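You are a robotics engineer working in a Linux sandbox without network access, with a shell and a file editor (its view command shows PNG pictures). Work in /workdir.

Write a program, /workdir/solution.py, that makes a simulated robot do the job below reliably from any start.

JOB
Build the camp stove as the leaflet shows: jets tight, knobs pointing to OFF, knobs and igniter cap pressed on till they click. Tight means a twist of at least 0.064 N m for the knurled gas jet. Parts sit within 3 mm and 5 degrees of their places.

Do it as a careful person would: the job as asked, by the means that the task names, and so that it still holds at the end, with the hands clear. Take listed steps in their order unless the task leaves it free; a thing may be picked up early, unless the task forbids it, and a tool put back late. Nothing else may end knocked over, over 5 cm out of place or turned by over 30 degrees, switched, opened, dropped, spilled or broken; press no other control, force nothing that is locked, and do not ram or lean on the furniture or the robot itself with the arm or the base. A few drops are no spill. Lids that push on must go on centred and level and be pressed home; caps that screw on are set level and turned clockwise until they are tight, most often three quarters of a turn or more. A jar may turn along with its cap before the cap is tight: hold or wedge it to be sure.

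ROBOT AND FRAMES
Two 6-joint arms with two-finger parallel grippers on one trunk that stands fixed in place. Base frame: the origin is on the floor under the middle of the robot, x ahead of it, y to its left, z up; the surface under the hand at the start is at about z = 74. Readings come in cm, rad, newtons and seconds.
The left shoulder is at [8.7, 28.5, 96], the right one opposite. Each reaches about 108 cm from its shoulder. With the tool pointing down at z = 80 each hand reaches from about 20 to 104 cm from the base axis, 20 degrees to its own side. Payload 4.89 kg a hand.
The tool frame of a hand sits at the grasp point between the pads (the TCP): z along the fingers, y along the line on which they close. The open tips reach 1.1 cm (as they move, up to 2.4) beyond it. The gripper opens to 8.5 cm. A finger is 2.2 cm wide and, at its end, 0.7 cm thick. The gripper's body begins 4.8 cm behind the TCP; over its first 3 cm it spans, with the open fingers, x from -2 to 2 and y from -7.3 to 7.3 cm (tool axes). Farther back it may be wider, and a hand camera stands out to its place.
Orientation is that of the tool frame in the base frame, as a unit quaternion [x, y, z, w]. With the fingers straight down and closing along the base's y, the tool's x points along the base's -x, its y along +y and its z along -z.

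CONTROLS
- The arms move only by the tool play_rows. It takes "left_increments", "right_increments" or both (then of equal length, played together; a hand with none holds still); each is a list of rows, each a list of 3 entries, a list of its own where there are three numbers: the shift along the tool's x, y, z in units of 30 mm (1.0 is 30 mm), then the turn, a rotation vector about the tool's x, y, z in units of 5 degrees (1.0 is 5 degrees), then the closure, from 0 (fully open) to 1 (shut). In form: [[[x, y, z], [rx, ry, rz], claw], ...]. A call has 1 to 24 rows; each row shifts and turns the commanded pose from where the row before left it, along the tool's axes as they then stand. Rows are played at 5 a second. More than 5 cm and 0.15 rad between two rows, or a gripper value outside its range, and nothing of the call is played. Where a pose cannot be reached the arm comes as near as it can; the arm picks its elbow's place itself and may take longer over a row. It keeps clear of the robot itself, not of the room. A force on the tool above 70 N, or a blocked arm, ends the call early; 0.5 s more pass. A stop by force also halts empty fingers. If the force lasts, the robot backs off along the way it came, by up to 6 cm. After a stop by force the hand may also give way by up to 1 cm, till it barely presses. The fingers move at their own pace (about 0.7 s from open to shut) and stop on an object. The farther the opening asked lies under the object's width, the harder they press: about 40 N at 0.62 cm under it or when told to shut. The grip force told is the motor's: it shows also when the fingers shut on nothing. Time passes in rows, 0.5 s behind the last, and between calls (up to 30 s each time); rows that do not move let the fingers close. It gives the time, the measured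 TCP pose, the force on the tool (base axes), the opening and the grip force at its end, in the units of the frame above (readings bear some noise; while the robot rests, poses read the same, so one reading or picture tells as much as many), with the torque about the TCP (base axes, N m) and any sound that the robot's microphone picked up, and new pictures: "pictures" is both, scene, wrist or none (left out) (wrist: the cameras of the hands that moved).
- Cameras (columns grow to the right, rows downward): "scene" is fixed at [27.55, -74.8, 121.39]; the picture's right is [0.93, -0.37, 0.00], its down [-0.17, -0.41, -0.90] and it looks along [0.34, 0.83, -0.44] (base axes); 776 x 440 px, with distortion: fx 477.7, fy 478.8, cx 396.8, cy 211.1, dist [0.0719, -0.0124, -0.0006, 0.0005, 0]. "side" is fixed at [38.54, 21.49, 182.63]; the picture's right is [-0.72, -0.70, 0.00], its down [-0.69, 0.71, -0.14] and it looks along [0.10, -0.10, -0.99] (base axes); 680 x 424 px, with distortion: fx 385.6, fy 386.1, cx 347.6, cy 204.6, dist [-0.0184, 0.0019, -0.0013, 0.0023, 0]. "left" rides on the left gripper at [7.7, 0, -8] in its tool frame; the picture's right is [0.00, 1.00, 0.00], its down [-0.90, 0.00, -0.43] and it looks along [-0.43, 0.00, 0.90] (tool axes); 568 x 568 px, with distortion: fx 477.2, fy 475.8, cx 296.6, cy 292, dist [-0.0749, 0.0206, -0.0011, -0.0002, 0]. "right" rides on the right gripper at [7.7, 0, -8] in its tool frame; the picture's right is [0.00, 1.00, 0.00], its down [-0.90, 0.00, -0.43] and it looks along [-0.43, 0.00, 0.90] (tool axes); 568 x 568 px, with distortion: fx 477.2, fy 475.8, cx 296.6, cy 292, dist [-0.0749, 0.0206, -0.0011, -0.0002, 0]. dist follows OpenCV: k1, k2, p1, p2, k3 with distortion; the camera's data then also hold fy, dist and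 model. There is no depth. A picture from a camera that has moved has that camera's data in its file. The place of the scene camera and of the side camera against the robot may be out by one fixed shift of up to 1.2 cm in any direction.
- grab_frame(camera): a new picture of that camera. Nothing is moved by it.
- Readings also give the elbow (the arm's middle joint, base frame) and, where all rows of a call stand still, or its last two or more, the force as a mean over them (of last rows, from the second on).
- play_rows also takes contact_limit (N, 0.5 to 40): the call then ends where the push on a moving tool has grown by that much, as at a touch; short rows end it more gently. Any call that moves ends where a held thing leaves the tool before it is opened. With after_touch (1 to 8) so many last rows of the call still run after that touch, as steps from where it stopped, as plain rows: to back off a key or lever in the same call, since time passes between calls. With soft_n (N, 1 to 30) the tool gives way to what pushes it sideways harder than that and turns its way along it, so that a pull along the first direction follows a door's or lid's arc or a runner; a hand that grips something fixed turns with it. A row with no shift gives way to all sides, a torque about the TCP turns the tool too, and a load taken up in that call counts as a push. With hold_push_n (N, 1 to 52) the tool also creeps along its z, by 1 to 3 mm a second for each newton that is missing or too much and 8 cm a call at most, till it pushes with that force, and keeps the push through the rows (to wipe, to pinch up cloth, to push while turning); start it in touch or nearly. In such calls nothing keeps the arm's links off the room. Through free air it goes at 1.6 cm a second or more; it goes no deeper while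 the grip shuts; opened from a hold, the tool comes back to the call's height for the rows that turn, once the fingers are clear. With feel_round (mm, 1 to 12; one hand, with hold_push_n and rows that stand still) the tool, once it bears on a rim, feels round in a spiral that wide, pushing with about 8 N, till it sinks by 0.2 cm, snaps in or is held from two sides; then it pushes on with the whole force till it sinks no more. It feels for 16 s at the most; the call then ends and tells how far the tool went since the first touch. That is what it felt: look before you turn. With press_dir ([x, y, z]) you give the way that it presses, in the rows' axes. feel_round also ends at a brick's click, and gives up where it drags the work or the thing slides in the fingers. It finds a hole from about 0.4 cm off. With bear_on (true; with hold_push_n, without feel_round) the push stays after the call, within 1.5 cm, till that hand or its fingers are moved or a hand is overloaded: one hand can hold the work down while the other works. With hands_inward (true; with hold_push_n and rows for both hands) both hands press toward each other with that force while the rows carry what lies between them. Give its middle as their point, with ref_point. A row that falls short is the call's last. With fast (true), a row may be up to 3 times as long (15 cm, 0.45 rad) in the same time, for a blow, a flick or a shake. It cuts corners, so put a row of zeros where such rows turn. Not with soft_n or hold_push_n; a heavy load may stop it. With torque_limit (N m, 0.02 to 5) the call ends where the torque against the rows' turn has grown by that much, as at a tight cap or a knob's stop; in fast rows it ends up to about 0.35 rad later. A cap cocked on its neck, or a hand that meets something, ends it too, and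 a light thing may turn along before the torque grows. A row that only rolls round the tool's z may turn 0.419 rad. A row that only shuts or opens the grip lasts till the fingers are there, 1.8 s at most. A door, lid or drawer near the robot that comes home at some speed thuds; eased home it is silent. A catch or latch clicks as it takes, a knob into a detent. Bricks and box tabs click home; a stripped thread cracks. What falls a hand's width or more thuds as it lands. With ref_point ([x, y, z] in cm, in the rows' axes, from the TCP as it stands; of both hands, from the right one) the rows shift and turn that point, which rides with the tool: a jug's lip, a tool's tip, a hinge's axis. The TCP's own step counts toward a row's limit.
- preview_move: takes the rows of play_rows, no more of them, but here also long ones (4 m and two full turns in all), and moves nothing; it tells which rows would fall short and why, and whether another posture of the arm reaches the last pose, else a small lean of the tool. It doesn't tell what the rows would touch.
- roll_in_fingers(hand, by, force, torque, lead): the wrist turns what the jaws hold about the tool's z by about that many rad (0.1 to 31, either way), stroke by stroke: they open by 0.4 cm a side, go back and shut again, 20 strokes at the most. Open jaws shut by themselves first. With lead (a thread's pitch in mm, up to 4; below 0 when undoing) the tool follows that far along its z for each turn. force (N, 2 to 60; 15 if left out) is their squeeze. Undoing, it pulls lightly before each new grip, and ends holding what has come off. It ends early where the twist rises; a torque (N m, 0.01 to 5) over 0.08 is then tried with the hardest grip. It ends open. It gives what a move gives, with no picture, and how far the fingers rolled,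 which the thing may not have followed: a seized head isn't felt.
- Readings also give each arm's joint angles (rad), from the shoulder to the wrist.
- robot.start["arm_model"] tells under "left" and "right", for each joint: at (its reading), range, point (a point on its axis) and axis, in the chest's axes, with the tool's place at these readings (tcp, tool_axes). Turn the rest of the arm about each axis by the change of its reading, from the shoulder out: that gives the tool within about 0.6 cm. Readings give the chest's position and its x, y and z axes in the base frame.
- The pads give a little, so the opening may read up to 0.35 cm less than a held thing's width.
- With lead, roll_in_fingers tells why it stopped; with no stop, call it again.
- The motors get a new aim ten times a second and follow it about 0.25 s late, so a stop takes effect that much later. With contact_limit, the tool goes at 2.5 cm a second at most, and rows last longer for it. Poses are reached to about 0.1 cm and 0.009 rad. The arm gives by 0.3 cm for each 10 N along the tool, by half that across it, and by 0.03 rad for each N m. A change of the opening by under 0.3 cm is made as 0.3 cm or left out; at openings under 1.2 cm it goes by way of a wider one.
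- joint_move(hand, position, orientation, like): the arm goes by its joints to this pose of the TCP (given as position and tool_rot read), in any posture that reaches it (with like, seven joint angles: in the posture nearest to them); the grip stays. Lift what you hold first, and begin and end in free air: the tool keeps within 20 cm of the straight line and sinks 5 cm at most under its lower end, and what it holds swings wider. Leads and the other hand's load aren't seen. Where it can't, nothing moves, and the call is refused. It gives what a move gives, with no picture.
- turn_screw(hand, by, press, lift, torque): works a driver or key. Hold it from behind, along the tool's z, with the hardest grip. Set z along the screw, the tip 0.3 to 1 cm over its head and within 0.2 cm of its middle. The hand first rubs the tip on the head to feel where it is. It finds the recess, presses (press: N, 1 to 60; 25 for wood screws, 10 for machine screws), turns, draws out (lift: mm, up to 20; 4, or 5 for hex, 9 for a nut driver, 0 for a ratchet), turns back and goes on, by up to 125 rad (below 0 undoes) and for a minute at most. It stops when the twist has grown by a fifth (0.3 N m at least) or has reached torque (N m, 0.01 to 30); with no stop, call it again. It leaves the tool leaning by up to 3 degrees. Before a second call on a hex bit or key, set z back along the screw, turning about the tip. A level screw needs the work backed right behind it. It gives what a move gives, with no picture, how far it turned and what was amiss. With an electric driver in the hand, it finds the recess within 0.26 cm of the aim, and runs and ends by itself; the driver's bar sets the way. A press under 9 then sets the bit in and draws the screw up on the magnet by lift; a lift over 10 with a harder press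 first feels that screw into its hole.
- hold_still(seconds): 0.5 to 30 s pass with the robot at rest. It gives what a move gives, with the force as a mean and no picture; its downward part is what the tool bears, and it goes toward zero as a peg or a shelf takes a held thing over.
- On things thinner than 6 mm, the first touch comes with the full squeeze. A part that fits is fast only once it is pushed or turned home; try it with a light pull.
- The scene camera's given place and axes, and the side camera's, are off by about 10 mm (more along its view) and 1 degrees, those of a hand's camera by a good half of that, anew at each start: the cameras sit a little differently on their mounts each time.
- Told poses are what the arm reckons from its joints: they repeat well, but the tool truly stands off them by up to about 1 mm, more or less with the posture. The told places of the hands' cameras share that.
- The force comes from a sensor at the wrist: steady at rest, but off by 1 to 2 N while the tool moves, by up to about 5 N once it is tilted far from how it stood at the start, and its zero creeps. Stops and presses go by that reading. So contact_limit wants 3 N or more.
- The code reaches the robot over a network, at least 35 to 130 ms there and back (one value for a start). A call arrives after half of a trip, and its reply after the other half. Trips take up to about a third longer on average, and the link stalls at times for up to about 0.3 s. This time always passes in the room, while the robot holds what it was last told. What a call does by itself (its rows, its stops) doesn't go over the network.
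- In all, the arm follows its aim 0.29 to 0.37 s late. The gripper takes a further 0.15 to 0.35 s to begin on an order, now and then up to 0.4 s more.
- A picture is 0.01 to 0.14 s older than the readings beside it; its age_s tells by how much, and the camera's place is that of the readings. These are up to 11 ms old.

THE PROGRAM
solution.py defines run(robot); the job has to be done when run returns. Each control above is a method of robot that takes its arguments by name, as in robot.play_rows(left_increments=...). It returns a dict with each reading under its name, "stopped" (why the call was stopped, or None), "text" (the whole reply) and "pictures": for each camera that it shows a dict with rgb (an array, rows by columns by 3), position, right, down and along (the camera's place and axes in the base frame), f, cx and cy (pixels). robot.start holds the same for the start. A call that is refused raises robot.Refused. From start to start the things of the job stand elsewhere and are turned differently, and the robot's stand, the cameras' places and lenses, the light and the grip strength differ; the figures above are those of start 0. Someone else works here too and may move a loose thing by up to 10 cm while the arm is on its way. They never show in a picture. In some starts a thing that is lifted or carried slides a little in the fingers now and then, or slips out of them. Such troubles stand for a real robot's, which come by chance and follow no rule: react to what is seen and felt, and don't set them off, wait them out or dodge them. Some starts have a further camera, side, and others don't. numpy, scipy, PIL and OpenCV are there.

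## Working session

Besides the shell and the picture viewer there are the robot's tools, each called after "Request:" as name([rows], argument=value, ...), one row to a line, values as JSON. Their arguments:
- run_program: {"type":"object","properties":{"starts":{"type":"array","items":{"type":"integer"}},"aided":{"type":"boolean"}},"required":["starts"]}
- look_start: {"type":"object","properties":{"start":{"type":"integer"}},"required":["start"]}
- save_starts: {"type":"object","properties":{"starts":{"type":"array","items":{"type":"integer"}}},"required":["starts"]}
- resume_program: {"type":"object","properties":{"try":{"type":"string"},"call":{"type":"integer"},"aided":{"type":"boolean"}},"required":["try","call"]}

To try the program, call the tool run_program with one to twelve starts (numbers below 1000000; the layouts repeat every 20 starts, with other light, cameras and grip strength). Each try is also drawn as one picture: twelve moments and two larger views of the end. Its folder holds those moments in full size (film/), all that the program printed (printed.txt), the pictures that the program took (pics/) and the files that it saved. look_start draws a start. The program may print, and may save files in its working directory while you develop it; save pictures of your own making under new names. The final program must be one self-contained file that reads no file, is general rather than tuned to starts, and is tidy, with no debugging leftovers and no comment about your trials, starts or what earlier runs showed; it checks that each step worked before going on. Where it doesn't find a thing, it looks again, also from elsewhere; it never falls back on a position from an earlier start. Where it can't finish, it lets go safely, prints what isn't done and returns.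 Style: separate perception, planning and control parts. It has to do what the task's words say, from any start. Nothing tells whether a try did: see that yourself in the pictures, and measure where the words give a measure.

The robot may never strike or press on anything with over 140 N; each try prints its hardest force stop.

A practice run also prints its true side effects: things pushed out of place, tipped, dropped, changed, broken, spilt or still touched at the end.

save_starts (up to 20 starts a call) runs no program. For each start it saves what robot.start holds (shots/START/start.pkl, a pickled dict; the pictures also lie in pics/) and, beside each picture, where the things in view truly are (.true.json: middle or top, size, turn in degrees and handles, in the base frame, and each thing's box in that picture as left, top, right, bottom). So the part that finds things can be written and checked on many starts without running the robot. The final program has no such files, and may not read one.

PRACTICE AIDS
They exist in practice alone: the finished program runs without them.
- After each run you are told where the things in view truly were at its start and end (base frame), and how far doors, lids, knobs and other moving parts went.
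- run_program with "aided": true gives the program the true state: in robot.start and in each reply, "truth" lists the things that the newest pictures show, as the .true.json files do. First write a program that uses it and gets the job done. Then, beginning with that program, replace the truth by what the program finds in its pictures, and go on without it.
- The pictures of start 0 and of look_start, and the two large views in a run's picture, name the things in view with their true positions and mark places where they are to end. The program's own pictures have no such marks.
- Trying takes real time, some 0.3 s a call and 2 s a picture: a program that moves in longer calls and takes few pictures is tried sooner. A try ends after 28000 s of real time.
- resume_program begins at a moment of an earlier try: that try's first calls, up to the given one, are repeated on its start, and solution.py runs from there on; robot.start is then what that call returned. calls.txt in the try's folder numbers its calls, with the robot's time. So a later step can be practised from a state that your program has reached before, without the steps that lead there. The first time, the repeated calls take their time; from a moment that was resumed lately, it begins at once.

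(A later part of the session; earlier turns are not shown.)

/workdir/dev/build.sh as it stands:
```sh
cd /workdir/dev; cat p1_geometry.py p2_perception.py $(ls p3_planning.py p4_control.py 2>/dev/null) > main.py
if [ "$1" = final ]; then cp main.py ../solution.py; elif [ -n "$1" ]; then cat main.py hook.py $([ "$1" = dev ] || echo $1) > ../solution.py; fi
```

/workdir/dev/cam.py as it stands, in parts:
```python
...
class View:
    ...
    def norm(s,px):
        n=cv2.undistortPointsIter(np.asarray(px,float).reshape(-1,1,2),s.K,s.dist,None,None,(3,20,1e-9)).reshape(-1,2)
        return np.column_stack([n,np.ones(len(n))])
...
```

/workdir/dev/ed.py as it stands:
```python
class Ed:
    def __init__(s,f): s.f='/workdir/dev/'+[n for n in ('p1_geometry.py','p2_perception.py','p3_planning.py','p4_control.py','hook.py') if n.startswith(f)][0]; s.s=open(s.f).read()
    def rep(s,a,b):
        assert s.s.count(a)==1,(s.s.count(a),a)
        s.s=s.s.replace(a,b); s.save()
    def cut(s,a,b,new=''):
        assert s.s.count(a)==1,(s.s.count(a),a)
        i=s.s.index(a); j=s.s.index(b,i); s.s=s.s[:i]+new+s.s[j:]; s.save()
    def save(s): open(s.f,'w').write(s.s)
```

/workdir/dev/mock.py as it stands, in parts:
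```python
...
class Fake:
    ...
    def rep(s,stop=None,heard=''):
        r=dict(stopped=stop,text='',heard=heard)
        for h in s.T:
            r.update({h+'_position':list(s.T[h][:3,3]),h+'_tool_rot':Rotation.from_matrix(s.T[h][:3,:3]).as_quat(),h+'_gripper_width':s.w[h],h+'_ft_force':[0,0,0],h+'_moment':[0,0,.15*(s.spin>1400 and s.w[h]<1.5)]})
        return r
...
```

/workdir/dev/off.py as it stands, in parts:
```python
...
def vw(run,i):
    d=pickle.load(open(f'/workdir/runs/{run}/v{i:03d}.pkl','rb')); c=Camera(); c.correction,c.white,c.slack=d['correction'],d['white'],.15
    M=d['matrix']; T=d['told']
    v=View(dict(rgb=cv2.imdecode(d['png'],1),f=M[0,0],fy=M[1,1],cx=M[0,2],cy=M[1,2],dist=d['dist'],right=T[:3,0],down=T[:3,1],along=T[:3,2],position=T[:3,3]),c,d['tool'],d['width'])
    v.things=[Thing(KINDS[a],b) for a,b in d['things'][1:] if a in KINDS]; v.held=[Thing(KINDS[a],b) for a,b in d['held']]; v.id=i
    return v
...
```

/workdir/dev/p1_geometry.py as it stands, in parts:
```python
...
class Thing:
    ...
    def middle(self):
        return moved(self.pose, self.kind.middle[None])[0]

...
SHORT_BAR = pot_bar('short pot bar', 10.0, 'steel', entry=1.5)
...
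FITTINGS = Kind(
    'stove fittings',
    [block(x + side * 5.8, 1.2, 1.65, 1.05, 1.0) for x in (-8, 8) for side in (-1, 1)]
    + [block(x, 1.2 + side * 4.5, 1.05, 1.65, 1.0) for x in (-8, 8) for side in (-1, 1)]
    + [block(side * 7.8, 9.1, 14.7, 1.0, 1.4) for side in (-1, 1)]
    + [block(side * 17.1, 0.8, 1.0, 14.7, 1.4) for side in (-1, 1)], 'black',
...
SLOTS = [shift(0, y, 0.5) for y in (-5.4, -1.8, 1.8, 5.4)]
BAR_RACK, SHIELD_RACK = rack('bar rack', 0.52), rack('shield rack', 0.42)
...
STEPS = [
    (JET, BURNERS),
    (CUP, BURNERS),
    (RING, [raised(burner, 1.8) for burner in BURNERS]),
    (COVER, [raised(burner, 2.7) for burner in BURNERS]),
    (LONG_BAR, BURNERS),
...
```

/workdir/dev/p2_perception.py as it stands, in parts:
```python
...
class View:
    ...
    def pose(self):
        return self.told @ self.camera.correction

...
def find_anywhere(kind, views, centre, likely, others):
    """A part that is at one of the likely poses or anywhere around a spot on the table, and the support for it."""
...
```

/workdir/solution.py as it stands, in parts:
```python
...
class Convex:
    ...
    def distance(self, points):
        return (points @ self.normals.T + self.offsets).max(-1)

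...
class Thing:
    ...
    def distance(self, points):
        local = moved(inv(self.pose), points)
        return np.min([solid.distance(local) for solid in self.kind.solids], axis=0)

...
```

```bash
cd /workdir; sed -n 420,630p dev/p2_perception.py
```

```text
        margin = pad + view.camera.slack * (thing is view.fingers)
        for solid in thing.kind.solids:
            corners = solid.corners + margin * np.sign(solid.corners - solid.corners.mean(0))
            hull = cv2.convexHull(view.project(moved(thing.pose, corners)).round().astype(np.int32))
            cv2.fillConvexPoly(mask, hull, 1)
    return mask > 0


def blobs(views, kind, level, others):
    """Places on a level where some view shows a patch of the kind's colour and about its size."""
    places = []
    for view in views:
        mask = (view.image(kind.colour) > 0.5) & ~covered(view, others, 0.25)
        mask = cv2.morphologyEx(mask.astype(np.uint8), cv2.MORPH_OPEN, np.ones((3, 3), np.uint8))
        _, _, stats, centres = cv2.connectedComponentsWithStats(mask)
        if len(centres) > 1:
            for point, area in zip(view.on_level(centres[1:], level + kind.middle[2]), stats[1:, 4]):
                full = np.pi * (kind.high[0] * view.matrix[0, 0] / norm(point - view.eye)) ** 2
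                if 0.25 < area / full < 2.6 and 25 < point[0] < 125 and abs(point[1]) < 75:
                    places.append((abs(np.log(area / full)), point))
    distinct = []
    for _, point in sorted(places, key=lambda place: place[0]):
        if all(norm(point - other) > 1.2 for other in distinct):
            distinct.append(point)
    return distinct


def find_standing(views, kinds, level, others):
    """Round parts that stand upright on a level, each with its support, best first."""
    fits = []
    for kind in kinds:
        for point in blobs(views, kind, level, others):
            pose, merit = fit(Thing(kind, shift(*point[:2], level)), views, (1.2, 1.2, 0, 0, 0, 0), others)
            fits.append((Thing(kind, pose), merit))
    found = []
    for thing, merit in sorted(fits, key=lambda result: -result[1]):
        if all(norm(thing.middle - other.middle) > 0.9 * (thing.kind.high[0] + other.kind.high[0]) for other, _ in found):
            found.append((thing, merit))
    return found


def read_arrow(pose, views, others=()):
    """A knob's pose turned so that its x is along the arrow, and the support for the arrow."""
    guesses = [pose @ turn(Z, angle) for angle in range(0, 360, 30)]
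    arrow, merit = best_fit(ARROW, guesses, views, (0.15, 0.15, 0, 0, 0, 22), others)
    return pose @ turn(Z, heading(inv(pose) @ arrow)), merit


# ---- finding a part that may lie in any way

def fresh_edges(view, colour, others):
    """A map of the edges that border on a colour and that no known thing accounts for."""
    rgb = view.image('rgb')
    slope = np.hypot(*(norm(cv2.Sobel(rgb, -1, *order, scale=0.125), axis=2) for order in ((1, 0), (0, 1))))
    slope /= 3 ** 0.5 * (cv2.GaussianBlur(rgb.mean(2), (0, 0), 1.5) + 30)
    detailed = [thing for thing in others if thing.kind is not CASE and thing.kind not in RACKS]
    fresh = np.where(covered(view, detailed, 0.1), 0.4, 1).astype(np.float32)
    for edges in (edges for thing in others for edges in edges_in_sight(thing, [view], others)):
        for pixel, reach in zip(edges.pixels, 3 * edges.normals[:, ::-1] * (1, -1)):
            cv2.line(fresh, *((pixel + side * reach).round().astype(int).tolist() for side in (-1, 1)), 0.25, 5)
    mask = cv2.dilate(view.image(colour), np.ones((5, 5)))
    return cv2.dilate(ramp(slope, 0.015, 0.06) * mask * fresh, np.ones((3, 3)))


class Volume:
    """For each small cell of the room over the table: how well the views agree that a new edge runs through it."""
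    CELL = 0.3

    def __init__(self, views, colour, centre, others):
        axes = [np.arange(low, high, self.CELL) for low, high in zip(centre - (24, 24, -0.3), centre + (24, 24, 19))]
        self.origin = np.array([axis[0] for axis in axes])
        self.values = np.zeros([len(axis) for axis in axes], np.float32)
        points = np.stack(np.meshgrid(*axes, indexing='ij'), -1).reshape(len(axes[0]), -1, 3)
        marks = np.array([cv2.remap(fresh_edges(view, colour, others), view.project(points).astype(np.float32), None,
                                    cv2.INTER_NEAREST).ravel() for view in views])
        cells = np.flatnonzero(marks.sum(0) > 0.3 * len(views))
        points = points.reshape(-1, 3)[cells]
        seen = np.array([view.sees(points, others, 0.0) for view in views])
        free = gaps(points[:, None], 0.0, others) > 0.1
        self.values.flat[cells] = free * ((seen * marks[:, cells]).sum(0) / (np.maximum(seen.sum(0), 2.5) + 0.3)) ** 2
        self.wide = gaussian_filter(self.values, 1.1)

    def best_points(self, values, count):
        cells = np.argpartition(-values.ravel(), count)[:count]
        cells = cells[np.argsort(-values.flat[cells])]
        return self.origin + self.CELL * np.column_stack(np.unravel_index(cells, values.shape))

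    def at(self, values, points):
        cells = np.clip(((points - self.origin) / self.CELL).round().astype(int), -1, np.array(values.shape) - 1)
        return values[cells[..., 0], cells[..., 1], cells[..., 2]]


def distinct(poses, places, apart, count):
    """The first few of these poses whose places lie apart from each other."""
    chosen, left = [], np.ones(len(poses), bool)
    while left.any() and len(chosen) < count:
        chosen.append(left.argmax())
        left &= np.abs(places - places[chosen[-1]]).max(1) > apart
    return poses[chosen]


def plate_guesses(kind, volume):
    """Lay the plate's outline through pairs of likely cells, then shake the best poses into place."""
    random = np.random.default_rng(0)
    grid = np.array([(x, 0, z) for x in np.arange(kind.low[0], kind.high[0] + 0.01, 0.1) for z in np.arange(0, kind.high[2] + 0.01, 0.1)])
    model = Thing(kind, np.eye(4))
    beside = np.array([model.distance(grid + step) > 0.01 for step in (0.1 * X, -0.1 * X, 0.1 * Z, -0.1 * Z)])
    rim = np.flatnonzero((model.distance(grid) < 0.01) & beside.any(0))
    outline = distinct(grid[rim], grid[rim], 0.75, 99)
    tangents = np.where(beside[:2, rim].any(0)[:, None], Z, X)
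    points = volume.best_points(volume.values, 3000)
    pairs = points[(random.random((40000, 2)) ** 1.5 * len(points)).astype(int)]
    pairs = pairs[np.abs(norm(pairs[:, 0] - pairs[:, 1], axis=1) - 6) < 3]
    on_line = volume.at(volume.values, pairs[:, :1] + np.linspace(0, 1, 12)[:, None] * (pairs[:, 1:] - pairs[:, :1])).mean(1)
    pairs = pairs[np.argsort(-on_line)]
    pairs = distinct(pairs, np.hstack([pairs.mean(1), np.abs(pairs[:, 0] - pairs[:, 1])]), 1.2, 150)
    pair, spot = random.integers(len(pairs), size=200000), random.integers(len(rim), size=200000)

    def frames(origins, along, across):
        poses, third = np.tile(np.eye(4), (len(along), 1, 1)), unit(np.cross(along, across))
        poses[:, :3] = np.stack([along, np.cross(third, along), third, origins], -1)
        return poses

    poses = (frames(pairs[pair].mean(1), unit(pairs[pair, 1] - pairs[pair, 0]), random.normal(size=(len(pair), 3)))
             @ inv(frames(grid[rim], tangents, Y))[spot])
    centred = shift(*kind.middle)
    poses = poses[np.argsort(-volume.at(volume.wide, moved(poses, outline)).mean(1))[:400]]
    for size in np.geomspace(1, 0.15, 10):
        steps = random.normal(size=(len(poses), 60, 6)) * size * (0.5, 0.3, 0.5, 5, 4, 4) * (np.arange(60) > 0)[:, None]
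        tried = poses[:, None] @ centred @ twist(steps) @ inv(centred)
        scores = volume.at(volume.wide if size > 0.4 else volume.values, moved(tried, outline)).mean(2)
        poses = tried[np.arange(len(poses)), scores.argmax(1)][np.argsort(-scores.max(1))[:int(0.85 * len(poses))]]
    return distinct(poses, np.hstack([poses[:, :3, 3], 8 * poses[:, :3, 2], 8 * np.abs(poses[:, :3, 1])]), 0.8, 10)


def round_guesses(kind, volume):
    """Lay the part's rims into the thickest clouds of likely cells: upright, upside down, askew and on its side."""
    clouds = volume.best_points(gaussian_filter(volume.values, 0.7 * kind.high[0] / volume.CELL), 20000)
    attitudes = np.array([turn(Z, yaw) @ turn(Y, tilt) @ shift(*-kind.middle)
                          for tilt in range(0, 181, 30) for yaw in range(0, 360, 45 if tilt % 180 else 360)])
    rims = moved(attitudes, kind.solids[0].corners[::5])
    steps = np.array(list(itertools.product(np.linspace(-1, 1, 9), repeat=3))) * 0.7 * kind.high[0]
    for cloud in distinct(clouds, clouds, 1.3 * kind.high[0], 5):
        scores = volume.at(volume.wide, cloud + steps[:, None, None] + rims).mean(2)
        yield [shift(*cloud + step) @ attitude for step, attitude in zip(steps[scores.argmax(0)], attitudes)]


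def fit_freely(part, views, others, reach, angle, search=True):
    """Fit a part in all its freedoms. Returns it with the evidence for it, which is below 0 if it isn't there."""
    scope = (reach, reach, reach, angle, angle, angle * part.kind.flat)
    part = Thing(part.kind, fit(part, views, scope, others, part.centred, search)[0])
    points = part.skin() if part.kind.flat else moved(part.pose, part.kind.solids[0].corners)
    inside = (gaps(points[:, None], 0.0, others) < -0.12) | (points[:, 2] < TABLE_HEIGHT - 0.5)
    merits, _ = edge_merits(part, views, others)
    return part, (merits * ramp(inside.mean(), 0.4, 0.2) - (0.15 if part.kind.mirrors else 0.25)).sum() - 1


def right_way_up(part, views, others):
    """Parts look much the same when turned over, so fit both ways and weigh the fine detail."""
    options = []
    for pose in (part.pose, part.turned(X, 180)):
        option, evidence = fit_freely(Thing(part.kind, pose), views, others, 0.3, 6)
        if part.kind is KNOB:
            option.pose = read_arrow(option.pose, views, others + [option])[0]
            evidence += (edge_merits(Thing(ARROW, option.pose), views, others + [option])[0] - 0.25).sum()
        options.append((evidence, option))
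    return max(options, key=lambda option: option[0])[1]


def coloured_points(part):
    """Points at which a part should show its colour."""
    patches = [part.kind.solids[0].corners]
    if part.kind.mirrors:
        faces = [(solid, (solid.normals @ part.pose[2, :3]).argmax()) for solid in part.kind.solids]
        patches = [solid.corners[solid.corners @ solid.normals[face] + solid.offsets[face] > -0.01] for solid, face in faces]
    points = moved(part.pose, np.vstack([patch + share * (patch.mean(0) - patch) for patch in patches for share in (0.3, 0.5, 0.75)]))
    return points[part.distance(points + 0.1 * Z) > 0] if part.kind.mirrors else points


def plausible(part, views, others):
    """Whether a fitted model rests on something, is filled with its colour, and is not a thing already known."""
    kind, skin, corners = part.kind, part.skin(), moved(part.pose, part.kind.solids[0].corners)
    for other in others:
        parallel = kind.flat and other.kind.flat and abs(part.pose[:3, 1] @ other.pose[:3, 1]) > 0.95
        if (other.kind is kind or parallel) and norm(other.middle - part.middle) < 1.2:
            return False
        if other.kind is LEAFLET and other.distance(corners).mean() < 1.8 and support(part, views, others) < 0.46:
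            return False
    points = coloured_points(part)
    colours = np.concatenate([view.sample(kind.colour, view.project(points[None]))[0, view.sees(points, others)]
                              for view in views] + [[0]])
    return colours.mean() > 0.4 and min(gaps(skin[None], 0.0, others)[0], skin[:, 2].min() - TABLE_HEIGHT) < 0.8


def find_anywhere(kind, views, centre, likely, others):
    """A part that is at one of the likely poses or anywhere around a spot on the table, and the support for it."""
    volume, guesses = Volume(views, kind.colour, centre, others), list(likely)
    if kind.flat:
        guesses += list(plate_guesses(kind, volume))
    else:
        for poses in round_guesses(kind, volume):
            rough = [fit_freely(Thing(kind, pose), views[:3], others, 0.8, 20, False) for pose in poses]
            guesses += [part.pose for part, _ in sorted(rough, key=lambda result: -result[1])[:3]] + [poses[0], poses[-1]]
    fits = [fit_freely(Thing(kind, pose), views, others, *((0.5, 7) if kind.flat else (0.9, 15))) for pose in guesses]
    for part, evidence in sorted(fits, key=lambda result: -result[1]):
        if evidence > 0 and plausible(part, views, others):
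            part = right_way_up(part, views, others)
            return part, support(part, views, others)
    return None, 0.0
```

```bash
cd /workdir; sed -n 1,380p dev/p4_control.py
```

```text
# ======================================================================= control

class Setback(Exception):
    """Something did not go as planned; the step may be tried again."""


class Impasse(Exception):
    """The job can't be finished."""


class Hand:
    """One arm with its gripper and its camera."""

    def __init__(self, robot, side, scene):
        self.robot, self.side, self.scene = robot, side, scene
        kinematics = Kinematics(robot.start['arm_model'][side], np.array(robot.start['chest position']))
        self.planner = Planner(side, kinematics, scene)
        self.camera = Camera()
        self.sign = 1 if side == 'left' else -1
        self.rest = shift(43, 46 * self.sign, 117) @ TOOL_DOWN
        self.bias = np.zeros(3)   # added to told places, so that both arms agree on where things are
        self.opening = FULL_OPENING
        self.load = None          # the held part, posed in the tool's frame
        self.grips = None         # the sort of grip that holds it
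        self.heard = ''
        self.read(robot.start)
        self.aim, self.samples = self.pose, 1

    def read(self, reply):
        side = self.side
        self.pose = shift(*(self.bias + reply[side + '_position']))
        self.pose[:3, :3] = Rotation.from_quat(reply[side + '_tool_rot']).as_matrix()
        self.width = reply[side + '_gripper_width']
        self.force = np.array(reply.get(side + '_mean force', reply[side + '_ft_force']))
        self.torque = np.array(reply[side + '_moment'])
        self.heard += str(reply.get('heard', ''))

    def rebase(self, offset):
        self.bias = self.bias + offset
        self.pose, self.aim = shift(*offset) @ self.pose, shift(*offset) @ self.aim

    @property
    def held(self):
        """The held part as it stands in the room."""
        return Thing(self.load.kind, self.pose @ self.load.pose)

    @property
    def shape(self):
        return np.vstack([hand_shape(self.opening)] + ([load_shape(self.load)] if self.load else []))

    def play(self, path, **options):
        """Go through the tool poses, one a row. True if a limit in the options ended the move."""
        claw = float(np.clip(1 - self.opening / FULL_OPENING, 0, 1))
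        for first in range(0, len(path), 24):
            poses = [self.aim] + list(path[first:first + 24])
            steps = [untwist(inv(a) @ b).round(6) for a, b in zip(poses, poses[1:])]
            rows = [[(step[:3] / 3).tolist(), (step[3:] / 5).tolist(), claw] for step in steps]
            try:
                reply = self.robot.play_rows(**{self.side + '_increments': rows}, **options)
            except self.robot.Refused as refusal:
                raise Setback('a move was refused: %s' % refusal) from None
            self.read(reply)
            self.aim, stop = poses[-1], reply['stopped'] or ''
            if stop:
                self.aim, self.samples = (nearest_on(poses, self.pose), 2) if "row's line" in stop else (self.pose, 1)
            if self.load and ('left the tool' in stop or self.width < 0.5 * self.grips.width):
                self.scene.lose(self.held)
                self.load = None
                raise Setback('the part slipped out of the fingers')
            if stop and not options:
                raise Setback(stop)
            if stop:
                return True
        return False

    def follow(self, path):
        """Go along a path in free air, come to rest, and learn from the reading where the arm is aimed."""
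        self.play(list(path) + [path[-1]])
        error = untwist(inv(self.aim) @ self.pose)
        astray = norm(error[:3]) > 0.25 or norm(error[3:]) > 1.5
        self.samples = 1 if astray else min(self.samples + 1, 8)
        self.aim = self.aim @ twist(error / self.samples)
        return not astray

    def move(self, goal):
        if not self.follow(glide(self.aim, goal)) and not self.follow(glide(self.aim, goal)):
            raise Setback('the arm fell short of its aim')

    def rise(self, height):
        self.move(self.planner.within_reach(raised(self.aim, height)))

    def back_off(self, distance):
        self.move(self.planner.within_reach(backed_off(self.aim, distance)))

    def travel(self, goal):
        if norm(untwist(inv(self.aim) @ goal)) < 0.1:
            return
        path = self.planner.route(self.aim, goal, self.shape)
        if path is None:
            raise Setback('there is no clear way')
        if not self.follow(path):
            self.move(goal)

    def feel(self, goal, step, limit):
        """Go straight to the goal in short rows. True if something was touched on the way."""
        return self.play(glide(self.aim, goal, stride=step), contact_limit=limit)

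    def feel_for_hole(self):
        self.play([self.aim] * 2, hold_push_n=8, feel_round=3, press_dir=(-self.aim[2, :3]).round(4).tolist())
        self.aim, self.samples = self.pose, 1

    def rub(self, across, size):
        """Bear lightly on the rim of a slot and rub to and fro across it, in lanes side by side."""
        start, axes = self.aim, np.column_stack([np.cross(across, Z), across, Z])
        offsets = [(0, 0)] + [(lane * size / 2.5, (-1) ** index * across * size)
                              for index, lane in enumerate((0, 1, -1, 2, -2)) for across in (-1, -0.33, 0.33, 1)] + [(0, 0)] * 3
        self.play([shift(*(axes @ (x, y, 0) - 0.13 * Z)) @ start for x, y in offsets])

    def ease(self, free_force):
        """Step aside by as much as the arm is bent sideways."""
        push = (self.force - free_force) * (1, 1, 0)
        if norm(push) > 1:
            self.play([shift(*push / max(30, norm(push) / 0.25)) @ self.aim] * 3)

    def wait(self, rows=1):
        self.play([self.aim] * rows)

    def grip(self, opening):
        if opening != self.opening:
            self.opening = opening
            self.wait()

    def close_on(self, part, carry):
        """Shut the fingers on a part; the pads line it up with themselves."""
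        width = carry.grips.width
        self.grip(max(width - 0.8, 0))
        if not max(0.7 * width - 0.05, width - 0.4) < self.width < width + 0.2:
            self.grip(carry.grips.opening)
            raise Setback('the fingers did not close on the %s' % part.kind.name)
        offset = untwist(inv(self.pose) @ carry.way[-1]) * (1, 0, 1, 0, 1, 0)
        self.load, self.grips = Thing(part.kind, twist(offset) @ inv(carry.grasp)), carry.grips
        self.scene.loose.remove(part)

    def release(self):
        """Open the fingers; returns the part as it was left."""
        part, self.load = self.held, None
        self.grip(self.grips.release)
        return part

    def mean_twist(self, count):
        """The torque about the vertical, as a mean over several readings."""
        total = 0.0
        for _ in range(count):
            self.wait()
            total += self.torque[2]
        return total / count

    def look(self):
        picture = self.robot.grab_frame(camera=self.side)['pictures'][self.side]
        return View(dict(picture, position=self.bias + picture['position']), self.camera, self.pose, self.width)

    def look_at(self, target, direction, distance, size, near, loyalty=1.0):
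        swept = np.vstack([self.shape] + [hand_shape(share * self.opening)[::3] for share in (0, 0.5)])   # nothing between the fingers
        tool = self.planner.viewpoint(target, direction, distance, size, near, swept, loyalty)
        if tool is None:
            raise Setback('there is no place to look from')
        self.travel(tool)
        return self.look()


def nearest_on(poses, pose):
    """The pose on a path, or just before its start, that is nearest to a given one."""
    weights, options = np.array([1, 1, 1, 0.05, 0.05, 0.05]), []
    for a, b in zip(poses, poses[1:]):
        step, got = untwist(inv(a) @ b), untwist(inv(a) @ pose)
        share = np.clip((got * weights) @ (step * weights) / (norm(step * weights) ** 2 + 1e-12), 0 if options else -20, 1)
        options.append((norm((got - share * step) * weights), a @ twist(share * step)))
    return min(options, key=lambda option: option[0])[1]


class Builder:
    """Does the job: looks the table over, then fits the parts in the leaflet's order."""
    ATTEMPTS, ALL_ATTEMPTS = 20, 120   # for each part, and for the whole job

    def __init__(self, robot):
        self.scene = Scene()
        self.hands = {side: Hand(robot, side, self.scene) for side in ('left', 'right')}
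        self.planners = [hand.planner for hand in self.hands.values()]
        self.active = self.hands['left']
        self.goal = None      # where the part in work is to go
        self.trouble = None   # the last setback, until it has been made good
        self.fumbles = 0      # failed grasps in a row
        self.attempts = 0
        for hand, other in itertools.permutations(self.hands.values()):
            _, _, points, radii = other.planner.spheres(other.rest[None], other.shape)
            spheres = np.column_stack([points[0], radii + 4])[radii > 1.5]
            hand.planner.other_arm = np.vstack([spheres, np.r_[other.rest[:3, 3], 11]])

    def use(self, side):
        """The hand on that side, with the other one out of its way."""
        if self.active.side != side:
            self.active.travel(self.active.rest)
            self.active = self.hands[side]
        return self.active

    # ---- getting to know the table

    def survey(self, side, inward=0):
        hand, views = self.use(side), []
        for x, y in ((43, 46), (68, 42), (68, 14), (43, 14)):
            hand.travel(shift(x + inward * np.sign(55 - x), (y - inward) * hand.sign, 117) @ turn(Z, 5 * inward * hand.sign) @ TOOL_DOWN)
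            views.append(hand.look())
        return views

    def find_furnishings(self, surveys):
        """Enter the stove, the leaflet and the racks into the scene. True if they were all seen clearly."""
        scene, views = self.scene, surveys['left'] + surveys['right']
        scene.fixtures, scene.loose, scene.lost = [], [], []
        pose, merits = find_stove(views, scene.level)[0], [0.0]
        for side, hand in self.hands.items():
            if (better := calibrate(hand.camera, surveys[side], pose)) is not None:
                pose, merits = better, [max(merits[0], support(Thing(FITTINGS, better), surveys[side], []))]
        scene.stove = [Thing(kind, pose) for kind in (CASE, FITTINGS, PINS)]
        scene.fixtures.append(Thing(LEAFLET, find_leaflet(views, scene.level, scene.screens())[0]))
        for kind, plates in RACKS.items():
            layout = [Thing(plate, slot) for plate, slot in zip(plates, SLOTS)]
            rack, plates, merit = find_rack(views, scene.level, kind, layout, scene.screens())
            scene.fixtures.append(rack)
            scene.loose += plates
            merits.append(merit)
        return min(merits) > 0.3

    def explore(self):
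        scene, surveys = self.scene, {side: [] for side in self.hands}
        for hand in self.hands.values():
            hand.rise(hand.rest[2, 3] - hand.aim[2, 3])
            hand.move(hand.rest)
        for inward in (0, 6, 12):
            for side, hand in self.hands.items():
                surveys[side] += self.survey(side, inward)
                hand.camera.balance(surveys[side])
            if self.find_furnishings(surveys):
                break
        else:
            raise Impasse('the stove and its racks are not to be seen')
        self.calibrate_hand('right', surveys['right'], leads=True)
        self.calibrate_hand('left', surveys['left'], leads=False)
        views = surveys['left'] + surveys['right']
        for rack in scene.racks:
            scene.place(rack, fit(rack, views, RACK_SCOPE, scene.screens())[0])
        found = find_standing(views, [kind for kind, _ in STEPS if not kind.flat], scene.level, scene.screens())
        for kind, seats in STEPS:
            if not kind.flat:
                parts = [part for part, merit in found if part.kind is kind and merit > 0.35][:len(seats)]
                scene.loose += parts
                scene.lost += [Thing(kind, scene.stove_pose) for _ in seats[len(parts):]]
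        scene.table.pose = find_table(views, scene.level, scene.screens())
        scene.mark_area()

    def calibrate_hand(self, side, survey, leads):
        """Touch the deck to learn its height, then look at it from all round to learn the camera's seat."""
        hand, scene = self.use(side), self.scene
        spots = np.array([scene.stove_pose @ shift(x, y, 2) for x in (-13, 13) for y in (-5.3, 5.8)])
        tools = (spots[:, None] @ YAWS @ TOOL_DOWN @ shift(z=-tip_reach(0))).reshape(-1, 4, 4)
        costs = hand.planner.costs(tools, hand_shape(0)) + hand.planner.costs(raised(tools, -1.6), hand_shape(0), scene.bases())
        if np.isfinite(costs.min()):
            hand.grip(0)
            hand.travel(tools[costs.argmin()])
            if hand.feel(raised(hand.aim, -3.5), 0.2, 4):
                hand.rebase(Z * (scene.stove_pose[2, 3] + tip_reach(0) - hand.pose[2, 3]))
            hand.rise(4)
            hand.grip(FULL_OPENING)
        views = []
        for yaw, distance in ((-100, 19), (-100, 33), (0, 33), (0, 19), (100, 19), (100, 33)):
            near = turn(Z, yaw) @ TOOL_DOWN
            direction = (near @ CAMERA_ON_TOOL)[:3, 2]
            with suppress(Setback):
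                views.append(hand.look_at(scene.stove_pose[:3, 3], unit(direction - 0.6 * Z), distance, 5, near, 3))
        pose = calibrate(hand.camera, views + survey, scene.stove_pose)
        if pose is None:
            raise Setback('the stove is not where it seemed to be')
        if leads:
            scene.place(scene.stove[0], pose)
        else:
            hand.rebase(scene.stove_pose[:3, 3] - pose[:3, 3])

    # ---- looking again

    def look_around(self, spot, distance=36, size=13, slant=0.5):
        """Views of a spot from above and from four sides."""
        hand, views = self.use('left' if spot[1] > 0 else 'right'), []
        hand.grip(FULL_OPENING)
        for side in (0 * X, X, Y, -X, -Y):
            with suppress(Setback):
                views.append(hand.look_at(spot, unit(slant * side - Z), distance, size, hand.aim, 0.5))
        if len(views) < 2:
            raise Setback('there is no place to look from')
        return views

    def review(self, views):
        """Bring the scene up to date; loose parts that are no longer where they were count as lost."""
        scene, fittings = self.scene, self.scene.stove[1]
        if in_sight(fittings, views, scene.screens(), 0.3):
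            pose, merit = fit(fittings, views, (1, 1, 0, 0, 0, 2), scene.screens())
            if merit < 0.3:
                pose, merit = find_stove(views, scene.level)
            if merit > 0.3:
                scene.place(fittings, pose)
        for rack in scene.racks:
            layout = [Thing(plate.kind, inv(rack.pose) @ upright(plate.pose)) for plate in scene.plates_in(rack) if scene.stands(plate)]
            if in_sight(rack, views, scene.screens(), 0.3):
                pose, merit = fit(rack, views, RACK_SCOPE, scene.screens())
                if merit < 0.25 and layout:
                    others = [thing for thing in scene.screens() if thing not in [rack] + scene.plates_in(rack)]
                    found, _, merit = find_rack(views, scene.level, rack.kind, layout, others)
                    pose = found.pose
                if merit > 0.3:
                    scene.place(rack, pose)
        for part in [part for part in scene.loose if in_sight(part, views, scene.screens(), 0.5)]:
            if part.kind.flat and scene.stands(part):
                pose, merit = fit_in_slot(part, views, scene.screens())
            else:
                pose, merit = fit(part, views, (0.3, 0.3, 0, 0, 0, 0), scene.screens())
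            part.pose = pose
            if merit < 0.3:
                scene.lose(part)

    def recheck(self, part, views, needed):
        """Take a fitted part back into work if it leans or sits wrong. False if it should show but doesn't."""
        scene, screens = self.scene, self.scene.screens()
        if not in_sight(part, views, screens, 0.3):
            return True
        if part.kind.flat:
            pose, merit = fit_in_slot(part, views, screens, (0.3, 0.15, 0.9, 3, 3, 1))
        else:
            pose, merit = fit(part, views, (0.5, 0.5, 0.5, 0, 0, 0), screens)
        error = untwist(inv(part.pose) @ pose)
        if merit > needed and (norm(error[:3]) > 0.4 or np.abs(error[3:]).max() > 2.3):
            part.pose = pose
            scene.fitted.remove(part)
            scene.loose.append(part)
        return merit > needed

    def search(self, lost, views, centre, lenient):
        """Look for a lost part in these views and make sure of it from close by; a faint one has to show twice alike."""
        scene, kind, faint = self.scene, lost.kind, 0.18 if lost.kind.mirrors else 0.27
        likely = [lost.pose] + [scene.stove_pose @ seat for seat in dict(STEPS)[kind]] + (scene.free_slots(lost) if kind.flat else [])
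        part, merit = find_anywhere(kind, views, np.r_[centre[:2], scene.level], likely, scene.screens())
        for _ in range(2):
            if merit < faint:
                return
            centre = part.middle
            scene.loose.append(part)
            try:
                views = self.look_around(centre, 15 + 1.3 * kind.radius, kind.radius + 0.5, 0.7)
            finally:
                scene.loose.remove(part)
            part, merit = find_anywhere(kind, views, np.r_[centre[:2], scene.level], [part.pose], scene.screens())
            miss = norm(part.middle - centre) if part else np.inf
            if merit > 0.42 and miss < 4 or merit > faint and miss < 1 and (lenient or norm(centre - lost.middle) < 1):
                scene.enter(part)
                return scene.lost.remove(lost)

    def find_lost(self, spots=()):
        """Look over these spots and where the lost parts were last, then farther afield until none is missing."""
        scene, spots = self.scene, list(spots)
        grid = [scene.stove_pose[:3, 3] + (x, y, 0) for x in (-20, 8) for y in (-42, -14, 14, 42)]
        for distance, lenient in ((36, False), (29, True)):
            visited = []
            while spots or scene.lost:
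                last = [part.middle for part in scene.lost]
                options = spots + last + sorted(grid, key=lambda spot: norm(spot - (last + spots)[0]))
                options, spots = [spot for spot in options if all(norm((spot - done)[:2]) > 8 for done in visited)], []
                if not options:
                    break
                visited.append(np.r_[options[0][:2], scene.level + 3])
                views = self.look_around(visited[-1], distance)
                self.review(views)
```

```bash
cd /workdir; sed -n 380,750p dev/p4_control.py
```

```text
                self.review(views)
                for plate in [part for part in scene.fitted if part.kind.flat]:
                    self.recheck(plate, views, 0.3)
                for lost in list(scene.lost):
                    self.search(lost, views, visited[-1], lenient)
        if scene.lost:
            raise Impasse('the %s is nowhere to be seen' % scene.lost[0].kind.name)

    # ---- taking a part and putting it by

    def locate(self, hand, part, near):
        """Measure from close by where a standing part is."""
        kind, scene, screens = part.kind, self.scene, self.scene.screens()
        top = part.pose[:3, 3] + kind.high[2] * Z
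        if kind.flat:
            views = [hand.look_at(top, unit(side * 0.3 * part.pose[:3, 1] - Z), 22, 8, near) for side in (1, -1)]
            rack = scene.rack_under(part)
            pose, merit = fit(rack, views, RACK_SCOPE, screens)
            if merit > 0.25:
                scene.place(rack, pose)
            pose, merit = fit_in_slot(part, views, screens)
        else:
            views = [hand.look_at(top, -Z, 16, kind.high[0] + 1, near, 0.3)]
            pose, merit = fit(part, views, (1.5, 1.5, 0, 0, 0, 0), screens)
        if kind is KNOB and merit > 0.3:
            pose, merit = read_arrow(pose, views, [thing for thing in screens if thing is not part])
        if merit < 0.27:
            scene.lose(part)
            raise Setback('the %s is not where it was' % kind.name)
        part.pose = pose

    def reach_round(self, hand, part, carry):
        """Bring the open fingers to either side of a part, with a last look that it is still there."""
        kind, tool, screens = part.kind, carry.way[0], self.scene.screens()
        hand.grip(carry.grips.opening)
        hand.travel(backed_off(tool, approach_height(kind)))
        if carry.grips.usual and not seated(part, carry.goal):
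            if fit(part, [hand.look()], (0.3, 0.3, 0, 5 * kind.flat, 0, 0), screens)[1] < 0.2:
                raise Setback('the %s is not where it was' % kind.name)
        if hand.feel(tool, 0.5, 6) and norm(hand.pose[:3, 3] - tool[:3, 3]) > 0.25:
            raise Setback('something is under the fingers')
        if not np.allclose(tool, carry.way[-1]) and hand.play(carry.way[1:], contact_limit=7):
            hand.play(carry.way[::-1][np.argmin(norm(carry.way[::-1, :3, 3] - hand.aim[:3, 3], axis=1)):])
            raise Setback('the %s is caught' % kind.name)

    def take(self, hand, part, carry, grasp):
        """Reach round a part and grasp it if asked to; if that fails, it has to be looked at afresh."""
        try:
            self.reach_round(hand, part, carry)
            if grasp:
                hand.close_on(part, carry)
            self.fumbles = 0
        except Setback:
            self.fumbles += 1
            self.scene.lose(part)
            raise

    def lift(self, hand):
        """Lift the held part with care; it may be caught on something."""
        if hand.feel(hand.planner.within_reach(raised(hand.aim, approach_height(hand.load.kind))), 0.5, 7):
            raise Setback('the %s is caught' % hand.load.kind.name)

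    def slide(self, part, drag):
        """Drag a part along, stroke by stroke, with the shut fingertips bearing lightly on it."""
        hand, strokes = self.use(drag.side), int(np.ceil(norm(drag.way) / 6))
        hand.grip(0)
        hand.travel(backed_off(drag.tool, 4))
        hand.feel(backed_off(drag.tool, 1), 0.5, 3)
        self.scene.lose(part)
        self.fumbles = 0
        for depth in [2.5] + [1.2] * (strokes - 1):
            if not hand.feel(raised(hand.aim, -depth), 0.2, 3):
                break
            hand.play([raised(hand.aim, -0.2)] * 2)
            if hand.feel(shift(*drag.way / strokes) @ hand.aim, 0.5, 10):
                break
            part.pose = shift(*drag.way / strokes) @ part.pose
            hand.play([raised(hand.aim, 0.6)] * 2)
        hand.rise(4)

    def put_by(self, hand, goal):
        """Leave the held part in a slot or on the table."""
        scene, kind = self.scene, hand.load.kind
        rack = scene.rack_under(Thing(kind, goal))
        if rack:
            self.set_on(hand, rack, inv(rack.pose) @ goal, SLOT_DEPTH)
        else:
            hand.travel(raised(goal, approach_height(kind)) @ inv(hand.load.pose))
            hand.feel(raised(goal, 0.8) @ inv(hand.load.pose), 0.5, 4)
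            hand.feel(raised(goal, -0.6) @ inv(hand.load.pose), 0.15, 3)
        part = hand.release()
        scene.settle(part)
        (scene.loose if scene.stands(part) else scene.lost).append(part)
        hand.wait(3)
        hand.back_off(approach_height(kind))

    def park(self, hand):
        """Get rid of the held part: at a stopover if one can be reached, else on whatever is beneath it."""
        with suppress(Setback):
            self.lift(hand)
            for goals, extra in stopovers(self.planners, hand.held, self.goal):
                costs = leave_costs(hand.planner, hand.held, hand.grips, inv(hand.load.pose)[None], goals)[:, 0] + extra
                if np.isfinite(costs.min()):
                    return self.put_by(hand, goals[costs.argmin()])
        if hand.load:
            hand.feel(raised(hand.aim, self.scene.level - hand.aim[2, 3]), 0.3, 4)
            self.scene.lose(hand.release())

    # ---- fitting it

    def set_on(self, hand, holder, seat, entry):
        """Lower the held part into its seat on the stove or a rack, feeling for the way in if it catches."""
        kind, scene = hand.load.kind, self.scene

        def tool_at(height):
            return raised(holder.pose @ seat, height) @ inv(hand.load.pose)

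        hand.travel(tool_at(approach_height(kind)))
        pose, merit = fit(holder, [hand.look()], (0.3, 0.3, 0, 0, 0, 0.3), scene.screens() + [hand.held], upright(holder.pose @ seat))
        if merit > 0.25:
            scene.place(holder, pose)
        hand.move(tool_at(entry + 0.8))
        free_force, slid, tries = hand.force, 0.0, 6 if kind.flat else 3
        for attempt in range(tries):
            hand.feel(tool_at(-0.4), *((0.08, 3) if kind.flat else (0.15, 4)))
            height = hand.held.pose[2, 3] - (holder.pose @ seat)[2, 3]
            slid = max(slid, height - entry)   # a part that has slid in the fingers touches early
            if height - slid < kind.rest + (0.12 if kind is JET else 0.2):
                break
            if not kind.flat:
                if attempt < tries - 1:
                    hand.feel_for_hole()
            elif attempt > 2 and height - slid < (LONG_BAR.entry if kind is SHORT_BAR else entry) - 0.2:
                break
            elif attempt == tries - 1:
                raise Setback('the %s does not go into its slot' % kind.name)
            else:
                hand.rub((holder.pose @ seat)[:3, 1], 0.2 + 0.05 * attempt)
                hand.ease(free_force)
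        if kind.flat:
            hand.wait(2)
            hand.ease(free_force)

    def screw_in(self, hand):
        """Run the held jet down its stud stroke by stroke, then tighten it by the torque at the wrist."""
        axis, shut, turned = hand.held.pose, hand.opening, 0.0
        close, shape = self.scene.bases(), hand_shape(hand.grips.release, JET.width)

        def arc(angle):
            count = int(np.ceil(abs(angle) / 8))
            return [axis @ turn(Z, angle * share) @ inv(axis) @ hand.aim for share in np.arange(1, count + 1) / count]

        slack, needed = [hand.mean_twist(2)], JET_TORQUE + 0.018
        while turned < 7 * 360:
            stroke, start = hand.planner.swing(axis, hand.aim, shape, close, -1), hand.aim
            if stroke and hand.play(arc(-stroke), torque_limit=0.06):
                for _ in range(min(14, hand.planner.swing(axis, hand.aim, shape, close, -1) // 3)):
                    if hand.torque[2] - np.mean(slack) > JET_TORQUE and hand.mean_twist(5) - np.mean(slack) > needed:
                        return
                    hand.play(arc(-3))
                stroke, needed = -heading(hand.aim @ inv(start)) % 360, max(needed - 0.003, JET_TORQUE + 0.006)
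            turned += max(stroke, 30)
            hand.grip(hand.grips.release)
            back = hand.planner.swing(axis, hand.aim, shape, close, 1)
            if back:
                hand.follow(arc(back))
            sunk = hand.held.pose[2, 3] - self.scene.stove_pose[2, 3] - max(JET.rest - turned / 3600, 0)
            hand.play([raised(hand.aim, -np.clip(sunk, 0, 0.2))])
            slack.append((hand.torque[2] + hand.mean_twist(1)) / 2)
            hand.grip(shut)
            if abs(hand.width - JET.width) > 0.25:
                raise Setback('the jet fell off its stud')
        raise Setback('the jet does not get tight')

    def press_home(self, hand, part, low):
        """Press a part that has been set on its pin with the shut fingertips until it clicks."""
        hand.grip(0)
        hand.move(raised(low, part.kind.high[2] + 0.6))
        rest, hand.heard = hand.force[2], ''
        hand.feel(raised(hand.aim, -2.2), 0.2, 4)
        tip = moved(hand.pose, hand_shape(0)[:, :3])[:, 2].min() - part.pose[2, 3]
        if abs(tip - part.kind.high[2] - part.kind.rest) < 0.45:
            for _ in range(9):
                if 'snap' in hand.heard or 'click' in hand.heard or hand.force[2] - rest > 52:
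                    return
                hand.play([raised(hand.aim, -0.15), raised(hand.aim, -0.3)])
        self.scene.lose(part)
        raise Setback('the %s does not go onto its pin' % part.kind.name)

    def inspect(self, hand, part):
        """Look down on the part that was just left; returns how far it is from its seat, as a twist."""
        views, others = [hand.look()], [thing for thing in self.scene.screens() if thing is not part]
        expected = Thing(part.kind, raised(part.pose, part.kind.rest))
        if part.kind.flat:
            pose, merit = fit_in_slot(expected, views, others, (0.3, 0.07, 0, 3, 0, 0))
        else:
            pose, merit = fit(expected, views, (0.6, 0.6, 0, 0, 0, 0), others)
        if part.kind is KNOB:
            pose, merit = read_arrow(pose, views, others)
        error = untwist(inv(expected.pose) @ pose)
        if merit < 0.2 or norm(error[:3]) > 0.3 or abs(error[5]) > 3.5:
            self.scene.lose(part)
            raise Setback('the %s is not on its seat' % part.kind.name)
        return error

    def straighten(self, hand, part):
        """Close the fingers round a plate without gripping it, so that it settles upright on its foot."""
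        low, opening, height = hand.aim, hand.opening, approach_height(part.kind)
        for goes_left in reversed(range(8)):
            hand.grip(part.kind.width + 0.2)
            hand.wait(2)
            hand.grip(opening)
            hand.back_off(height)
            tilt = self.inspect(hand, part)[3]
            if abs(tilt) < 1.8 or not goes_left:
                return
            low = shift(*0.025 * np.sign(tilt) * part.pose[:3, 1]) @ low
            entry = shift(*-0.05 * tilt * part.pose[:3, 1]) @ low
            for pose in (backed_off(entry, height), entry, low):
                hand.move(pose)

    def bring(self, part, carry):
        """Take a part and leave it where the carry says. True if that is its seat."""
        scene, kind, hand = self.scene, part.kind, self.use(carry.side)
        in_place, seat = carry.grips.usual and seated(part, self.goal), inv(scene.stove_pose) @ carry.goal
        self.take(hand, part, carry, grasp=kind is JET or not in_place)
        if not in_place:
            if carry.grips.usual:
                hand.rise(approach_height(kind))
            else:
                self.lift(hand)
            if not seated(Thing(kind, carry.goal), self.goal):
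                self.put_by(hand, carry.goal)
                return False
            self.set_on(hand, scene.stove[1], seat, kind.entry)
        if kind is JET:
            self.screw_in(hand)
        part.pose = scene.stove_pose @ seat
        if hand.load:
            scene.loose.append(part)
            hand.release()
        return True

    def install(self, steps):
        """One go at the next part: it is fitted, or at least put where it is better to take."""
        scene = self.scene
        if not scene.missing(steps):
            return
        part, self.goal, plan = choose(self.planners, steps, self.fumbles >= 2)
        if plan.side and isinstance(plan, Carry) and plan.grips.usual and not seated(part, self.goal):
            hand = self.use(plan.side)
            hand.grip(plan.grips.opening)
            self.locate(hand, part, plan.way[0])
            plan = plan_usual([hand.planner], part, self.goal)
            plan = plan if plan.side else plan_rescue(self.planners, part, self.goal)
        if not plan.side:
            scene.lose(part)
            raise Setback('the %s is out of reach' % part.kind.name)
        if isinstance(plan, Drag):
            self.slide(part, plan)
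        elif self.bring(part, plan):
            self.secure(part, plan.grips)

    def secure(self, part, grips):
        """See that the part which was just left sits right, and press it home if it has to click."""
        scene, kind = self.scene, part.kind
        hand, low = self.active, self.active.aim
        if kind.flat and grips.usual:
            self.straighten(hand, part)
        elif kind.flat:
            return hand.back_off(approach_height(kind))
        elif kind is not JET:
            hand.back_off(approach_height(kind))
            hand.grip(grips.opening)
            self.inspect(hand, part)
        if kind in (CAP, KNOB):
            self.press_home(hand, part, low)
        scene.loose.remove(part)
        scene.fitted.append(part)
        hand.move(backed_off(low, approach_height(kind)))

    # ---- the job

    def clear_away(self):
        """Empty the hand at work and lift it clear."""
        hand = self.active
        if hand.load:
            self.park(hand)
        elif hand.width > hand.opening + 0.15:
            hand.grip(min(hand.width + 1.0, FULL_OPENING))
        if hand.aim[2, 3] < self.scene.level + 22:
            with suppress(Setback):
                hand.back_off(3)
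                hand.rise(max(self.scene.level + 24 - hand.aim[2, 3], 0))

    def attempt(self, count, action, *arguments):
        """Make good the last setback, then do an action; the more attempts it takes, the more the plans vary."""
        self.attempts += 1
        if count >= self.ATTEMPTS or self.attempts > self.ALL_ATTEMPTS:
            raise Impasse(self.trouble or 'there is no good grip on a part')
        for planner in self.planners:
            planner.variety = min(0.5 * count, 3)
        try:
            spot = self.active.pose[:3, 3]
            if self.trouble or self.scene.lost:
                self.clear_away()
                self.find_lost([] if self.scene.lost else [spot])
            self.trouble = None
            return action(*arguments)
        except (Setback, ValueError, cv2.error) as setback:   # the last two come of pictures that show too little
            self.trouble = setback

    def fill(self, steps):
        """Keep at these steps of the leaflet until all their seats are filled."""
        count = 0
        while self.scene.missing(steps):
            before = list(self.scene.fitted)
            self.attempt(count, self.install, steps)
            count = count + 1 if set(self.scene.fitted) <= set(before) else 0

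    def audit(self):
        """Look the covers and plates over from all round. True if they are all as they should be."""
        scene, count = self.scene, len(self.scene.fitted)
        for burner in BURNERS:
            spot = (scene.stove_pose @ burner @ shift(burner[0, 3] / 4, 0, 3))[:3, 3]
            views = self.look_around(spot, 32, 12, 0.55)
            self.review(views)
            for part in [part for part in scene.fitted if part.kind.flat or part.kind is COVER]:
                if norm(part.middle - spot) < 13 and not self.recheck(part, views, 0.22):
                    scene.lose(part)
        return len(scene.fitted) == count

    def check_stove(self, steps):
        """See that what is fitted has stayed so, and put right what hasn't."""
        for count in range(7):
            if self.attempt(count, self.audit):
                return
            self.fill(steps)
        raise Impasse('not all parts stay straight in their places')

    def build(self):
        for last in (False, False, True):
            try:
                self.explore()
                break
            except Setback as setback:
                if last:
                    raise Impasse('the table could not be looked over: %s' % setback) from None
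        for done, (kind, _) in enumerate(STEPS, 1):
            self.fill(STEPS[:done])
            if kind in (SHORT_BAR, SHIELD):
                self.check_stove(STEPS[:done])

    def withdraw(self):
        with suppress(Setback):
            self.clear_away()
            self.active.travel(self.active.rest)


def run(robot):
    builder = Builder(robot)
    try:
        builder.build()
    except Impasse as impasse:
        missing = ['%d x %s' % (len(empty), kind.name) for kind, empty in builder.scene.missing(STEPS)]
        print('The stove is not finished: %s. Not fitted: %s.' % (impasse, ', '.join(missing) or 'nothing'))
    builder.withdraw()
```

```bash
cd /workdir/dev; export OMP_NUM_THREADS=1; cat off.py | head -50; cat > /tmp/t23.py <<'E'
import sys; sys.path.insert(0,'/workdir/dev')
from off import *
def go(run,a,c,likely=()):
    V=[vw(run,i) for i in range(a,a+5)]; o=V[0].things
    print([(t.kind.name,t.middle.round(1)) for t in o if t.kind is SHORT_BAR])
    o=[t for t in o if not(t.kind is SHORT_BAR and norm(t.middle[:2]-c)<3.0)]
    racks=[t for t in o if t.kind is BAR_RACK]; t=time.time()
    st=[t for t in o if t.kind is FITTINGS][0].pose
    p,m=find_anywhere(SHORT_BAR,V,np.r_[c,74],list(likely)+[st@s for s in dict(STEPS)[SHORT_BAR]]+[racks[0].pose@s for s in SLOTS],o)
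    print(run,a,(p.middle,p.pose[:3,2]) if p else None,'%.2f'%m,'%.0fs'%(time.time()-t),flush=True)
go('018_start21',117,(69.8,-6.8))
E
python /tmp/t23.py
```

```text
import sys,pickle,json,glob,time; sys.path.insert(0,'/workdir/dev')
from main import *
np.set_printoptions(precision=2,suppress=True,linewidth=200)
def pk(f,cam,w=8.5):
    d=pickle.load(open(f,'rb')); T=shift(*d['p']); T[:3,:3]=d['R']; return View(d['pic'],cam,T,w)
def truth(s): return json.load(open(glob.glob(f'/workdir/shots/{s%20}/pics/*side.true.json')[0]))['things']
def draw(view,things,others=(),scale=1,crop=None,gain=1.):
    im=cv2.resize(np.clip(view.raw[...,::-1]*gain,0,255).astype(np.uint8),None,fx=scale,fy=scale,interpolation=cv2.INTER_CUBIC)
    for t in things:
        e=expected_edges(t,view,[o for o in others if o is not t])
        for p in e.pixels: cv2.circle(im,tuple(np.round(((p+.5)*scale-.5)*8).astype(int)),6,(255,0,255),-1,cv2.LINE_AA,3)
    if crop:
        c=((view.project(things[0].middle[None])[0]+.5)*scale); im=cv2.getRectSubPix(im,(crop,crop),(float(round(c[0])),float(round(c[1]))))
    return im
def grid(ims,cols,f='/tmp/g.png'):
    ims=list(ims); h=max(i.shape[0] for i in ims); w=max(i.shape[1] for i in ims)
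    ims=[cv2.copyMakeBorder(i,0,h-i.shape[0],0,w-i.shape[1],cv2.BORDER_CONSTANT) for i in ims]
    while len(ims)%cols: ims.append(ims[0]*0)
    cv2.imwrite(f,np.vstack([np.hstack(ims[i:i+cols]) for i in range(0,len(ims),cols)]))
import main as _m
KINDS={k.name:k for k in vars(_m).values() if isinstance(k,Kind)}
def vw(run,i):
    d=pickle.load(open(f'/workdir/runs/{run}/v{i:03d}.pkl','rb')); c=Camera(); c.correction,c.white,c.slack=d['correction'],d['white'],.15
    M=d['matrix']; T=d['told']
    v=View(dict(rgb=cv2.imdecode(d['png'],1),f=M[0,0],fy=M[1,1],cx=M[0,2],cy=M[1,2],dist=d['dist'],right=T[:3,0],down=T[:3,1],along=T[:3,2],position=T[:3,3]),c,d['tool'],d['width'])
    v.things=[Thing(KINDS[a],b) for a,b in d['things'][1:] if a in KINDS]; v.held=[Thing(KINDS[a],b) for a,b in d['held']]; v.id=i
    return v
def near(v,kind,p=None):
    p=v.tool[:3,3] if p is None else p
    return min((t for t in v.things if t.kind is kind),key=lambda t:norm(t.middle-p))
[('short pot bar', array([69.8, -6.8, 82.6])), ('short pot bar', array([68.7,  9.1, 82. ]))]
018_start21 117 (array([69.77, -6.83, 82.62]), array([0.15, 0.  , 0.99])) 0.53 5s
```

```bash
cd /workdir/dev; export OMP_NUM_THREADS=1; python - <<'E'
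from ed import Ed
Ed('p4').rep("0.18 if lost.kind.mirrors else 0.27","0.21 if lost.kind.mirrors else 0.27")
Ed('p2').rep("other.distance(corners).mean() < 1.8 and support","np.quantile(other.distance(skin), 0.3) < 1.8 and support")
E
sh build.sh final; (python /tmp/t22.py 1 > /tmp/o1.txt 2>&1 &) ; timeout 400 python mock.py 0 2 2>&1 | tail -15; sleep 5; cat /tmp/o1.txt; python -m pyflakes ../solution.py 2>&1 | head
```

```text
0 explored 338 34 3
0 rows 3420 calls 452 pics 122 sim 955 cpu 71
2 explored 374 35 1
    wind shield left True 10.9 True
    wind shield left True 7.1 True
    wind shield left True 7.0 True
2 rows 4093 calls 488 pics 122 sim 1111 cpu 38
019_start29 127 (array([99.9 , 21.  , 78.89]), array([-0.3 , -0.95,  0.12])) 0.40 4s
019_start29 142 (array([74.86, 26.11, 82.7 ]), array([0.01, 0.37, 0.93])) 0.23 6s
019_start29 282 None 0.00 5s
019_start29 164 None 0.00 3s
019_start29 214 None 0.00 4s
018_start23 237 None 0.00 4s
018_start23 222 None 0.00 3s
python3.13: No module named pyflakes
```

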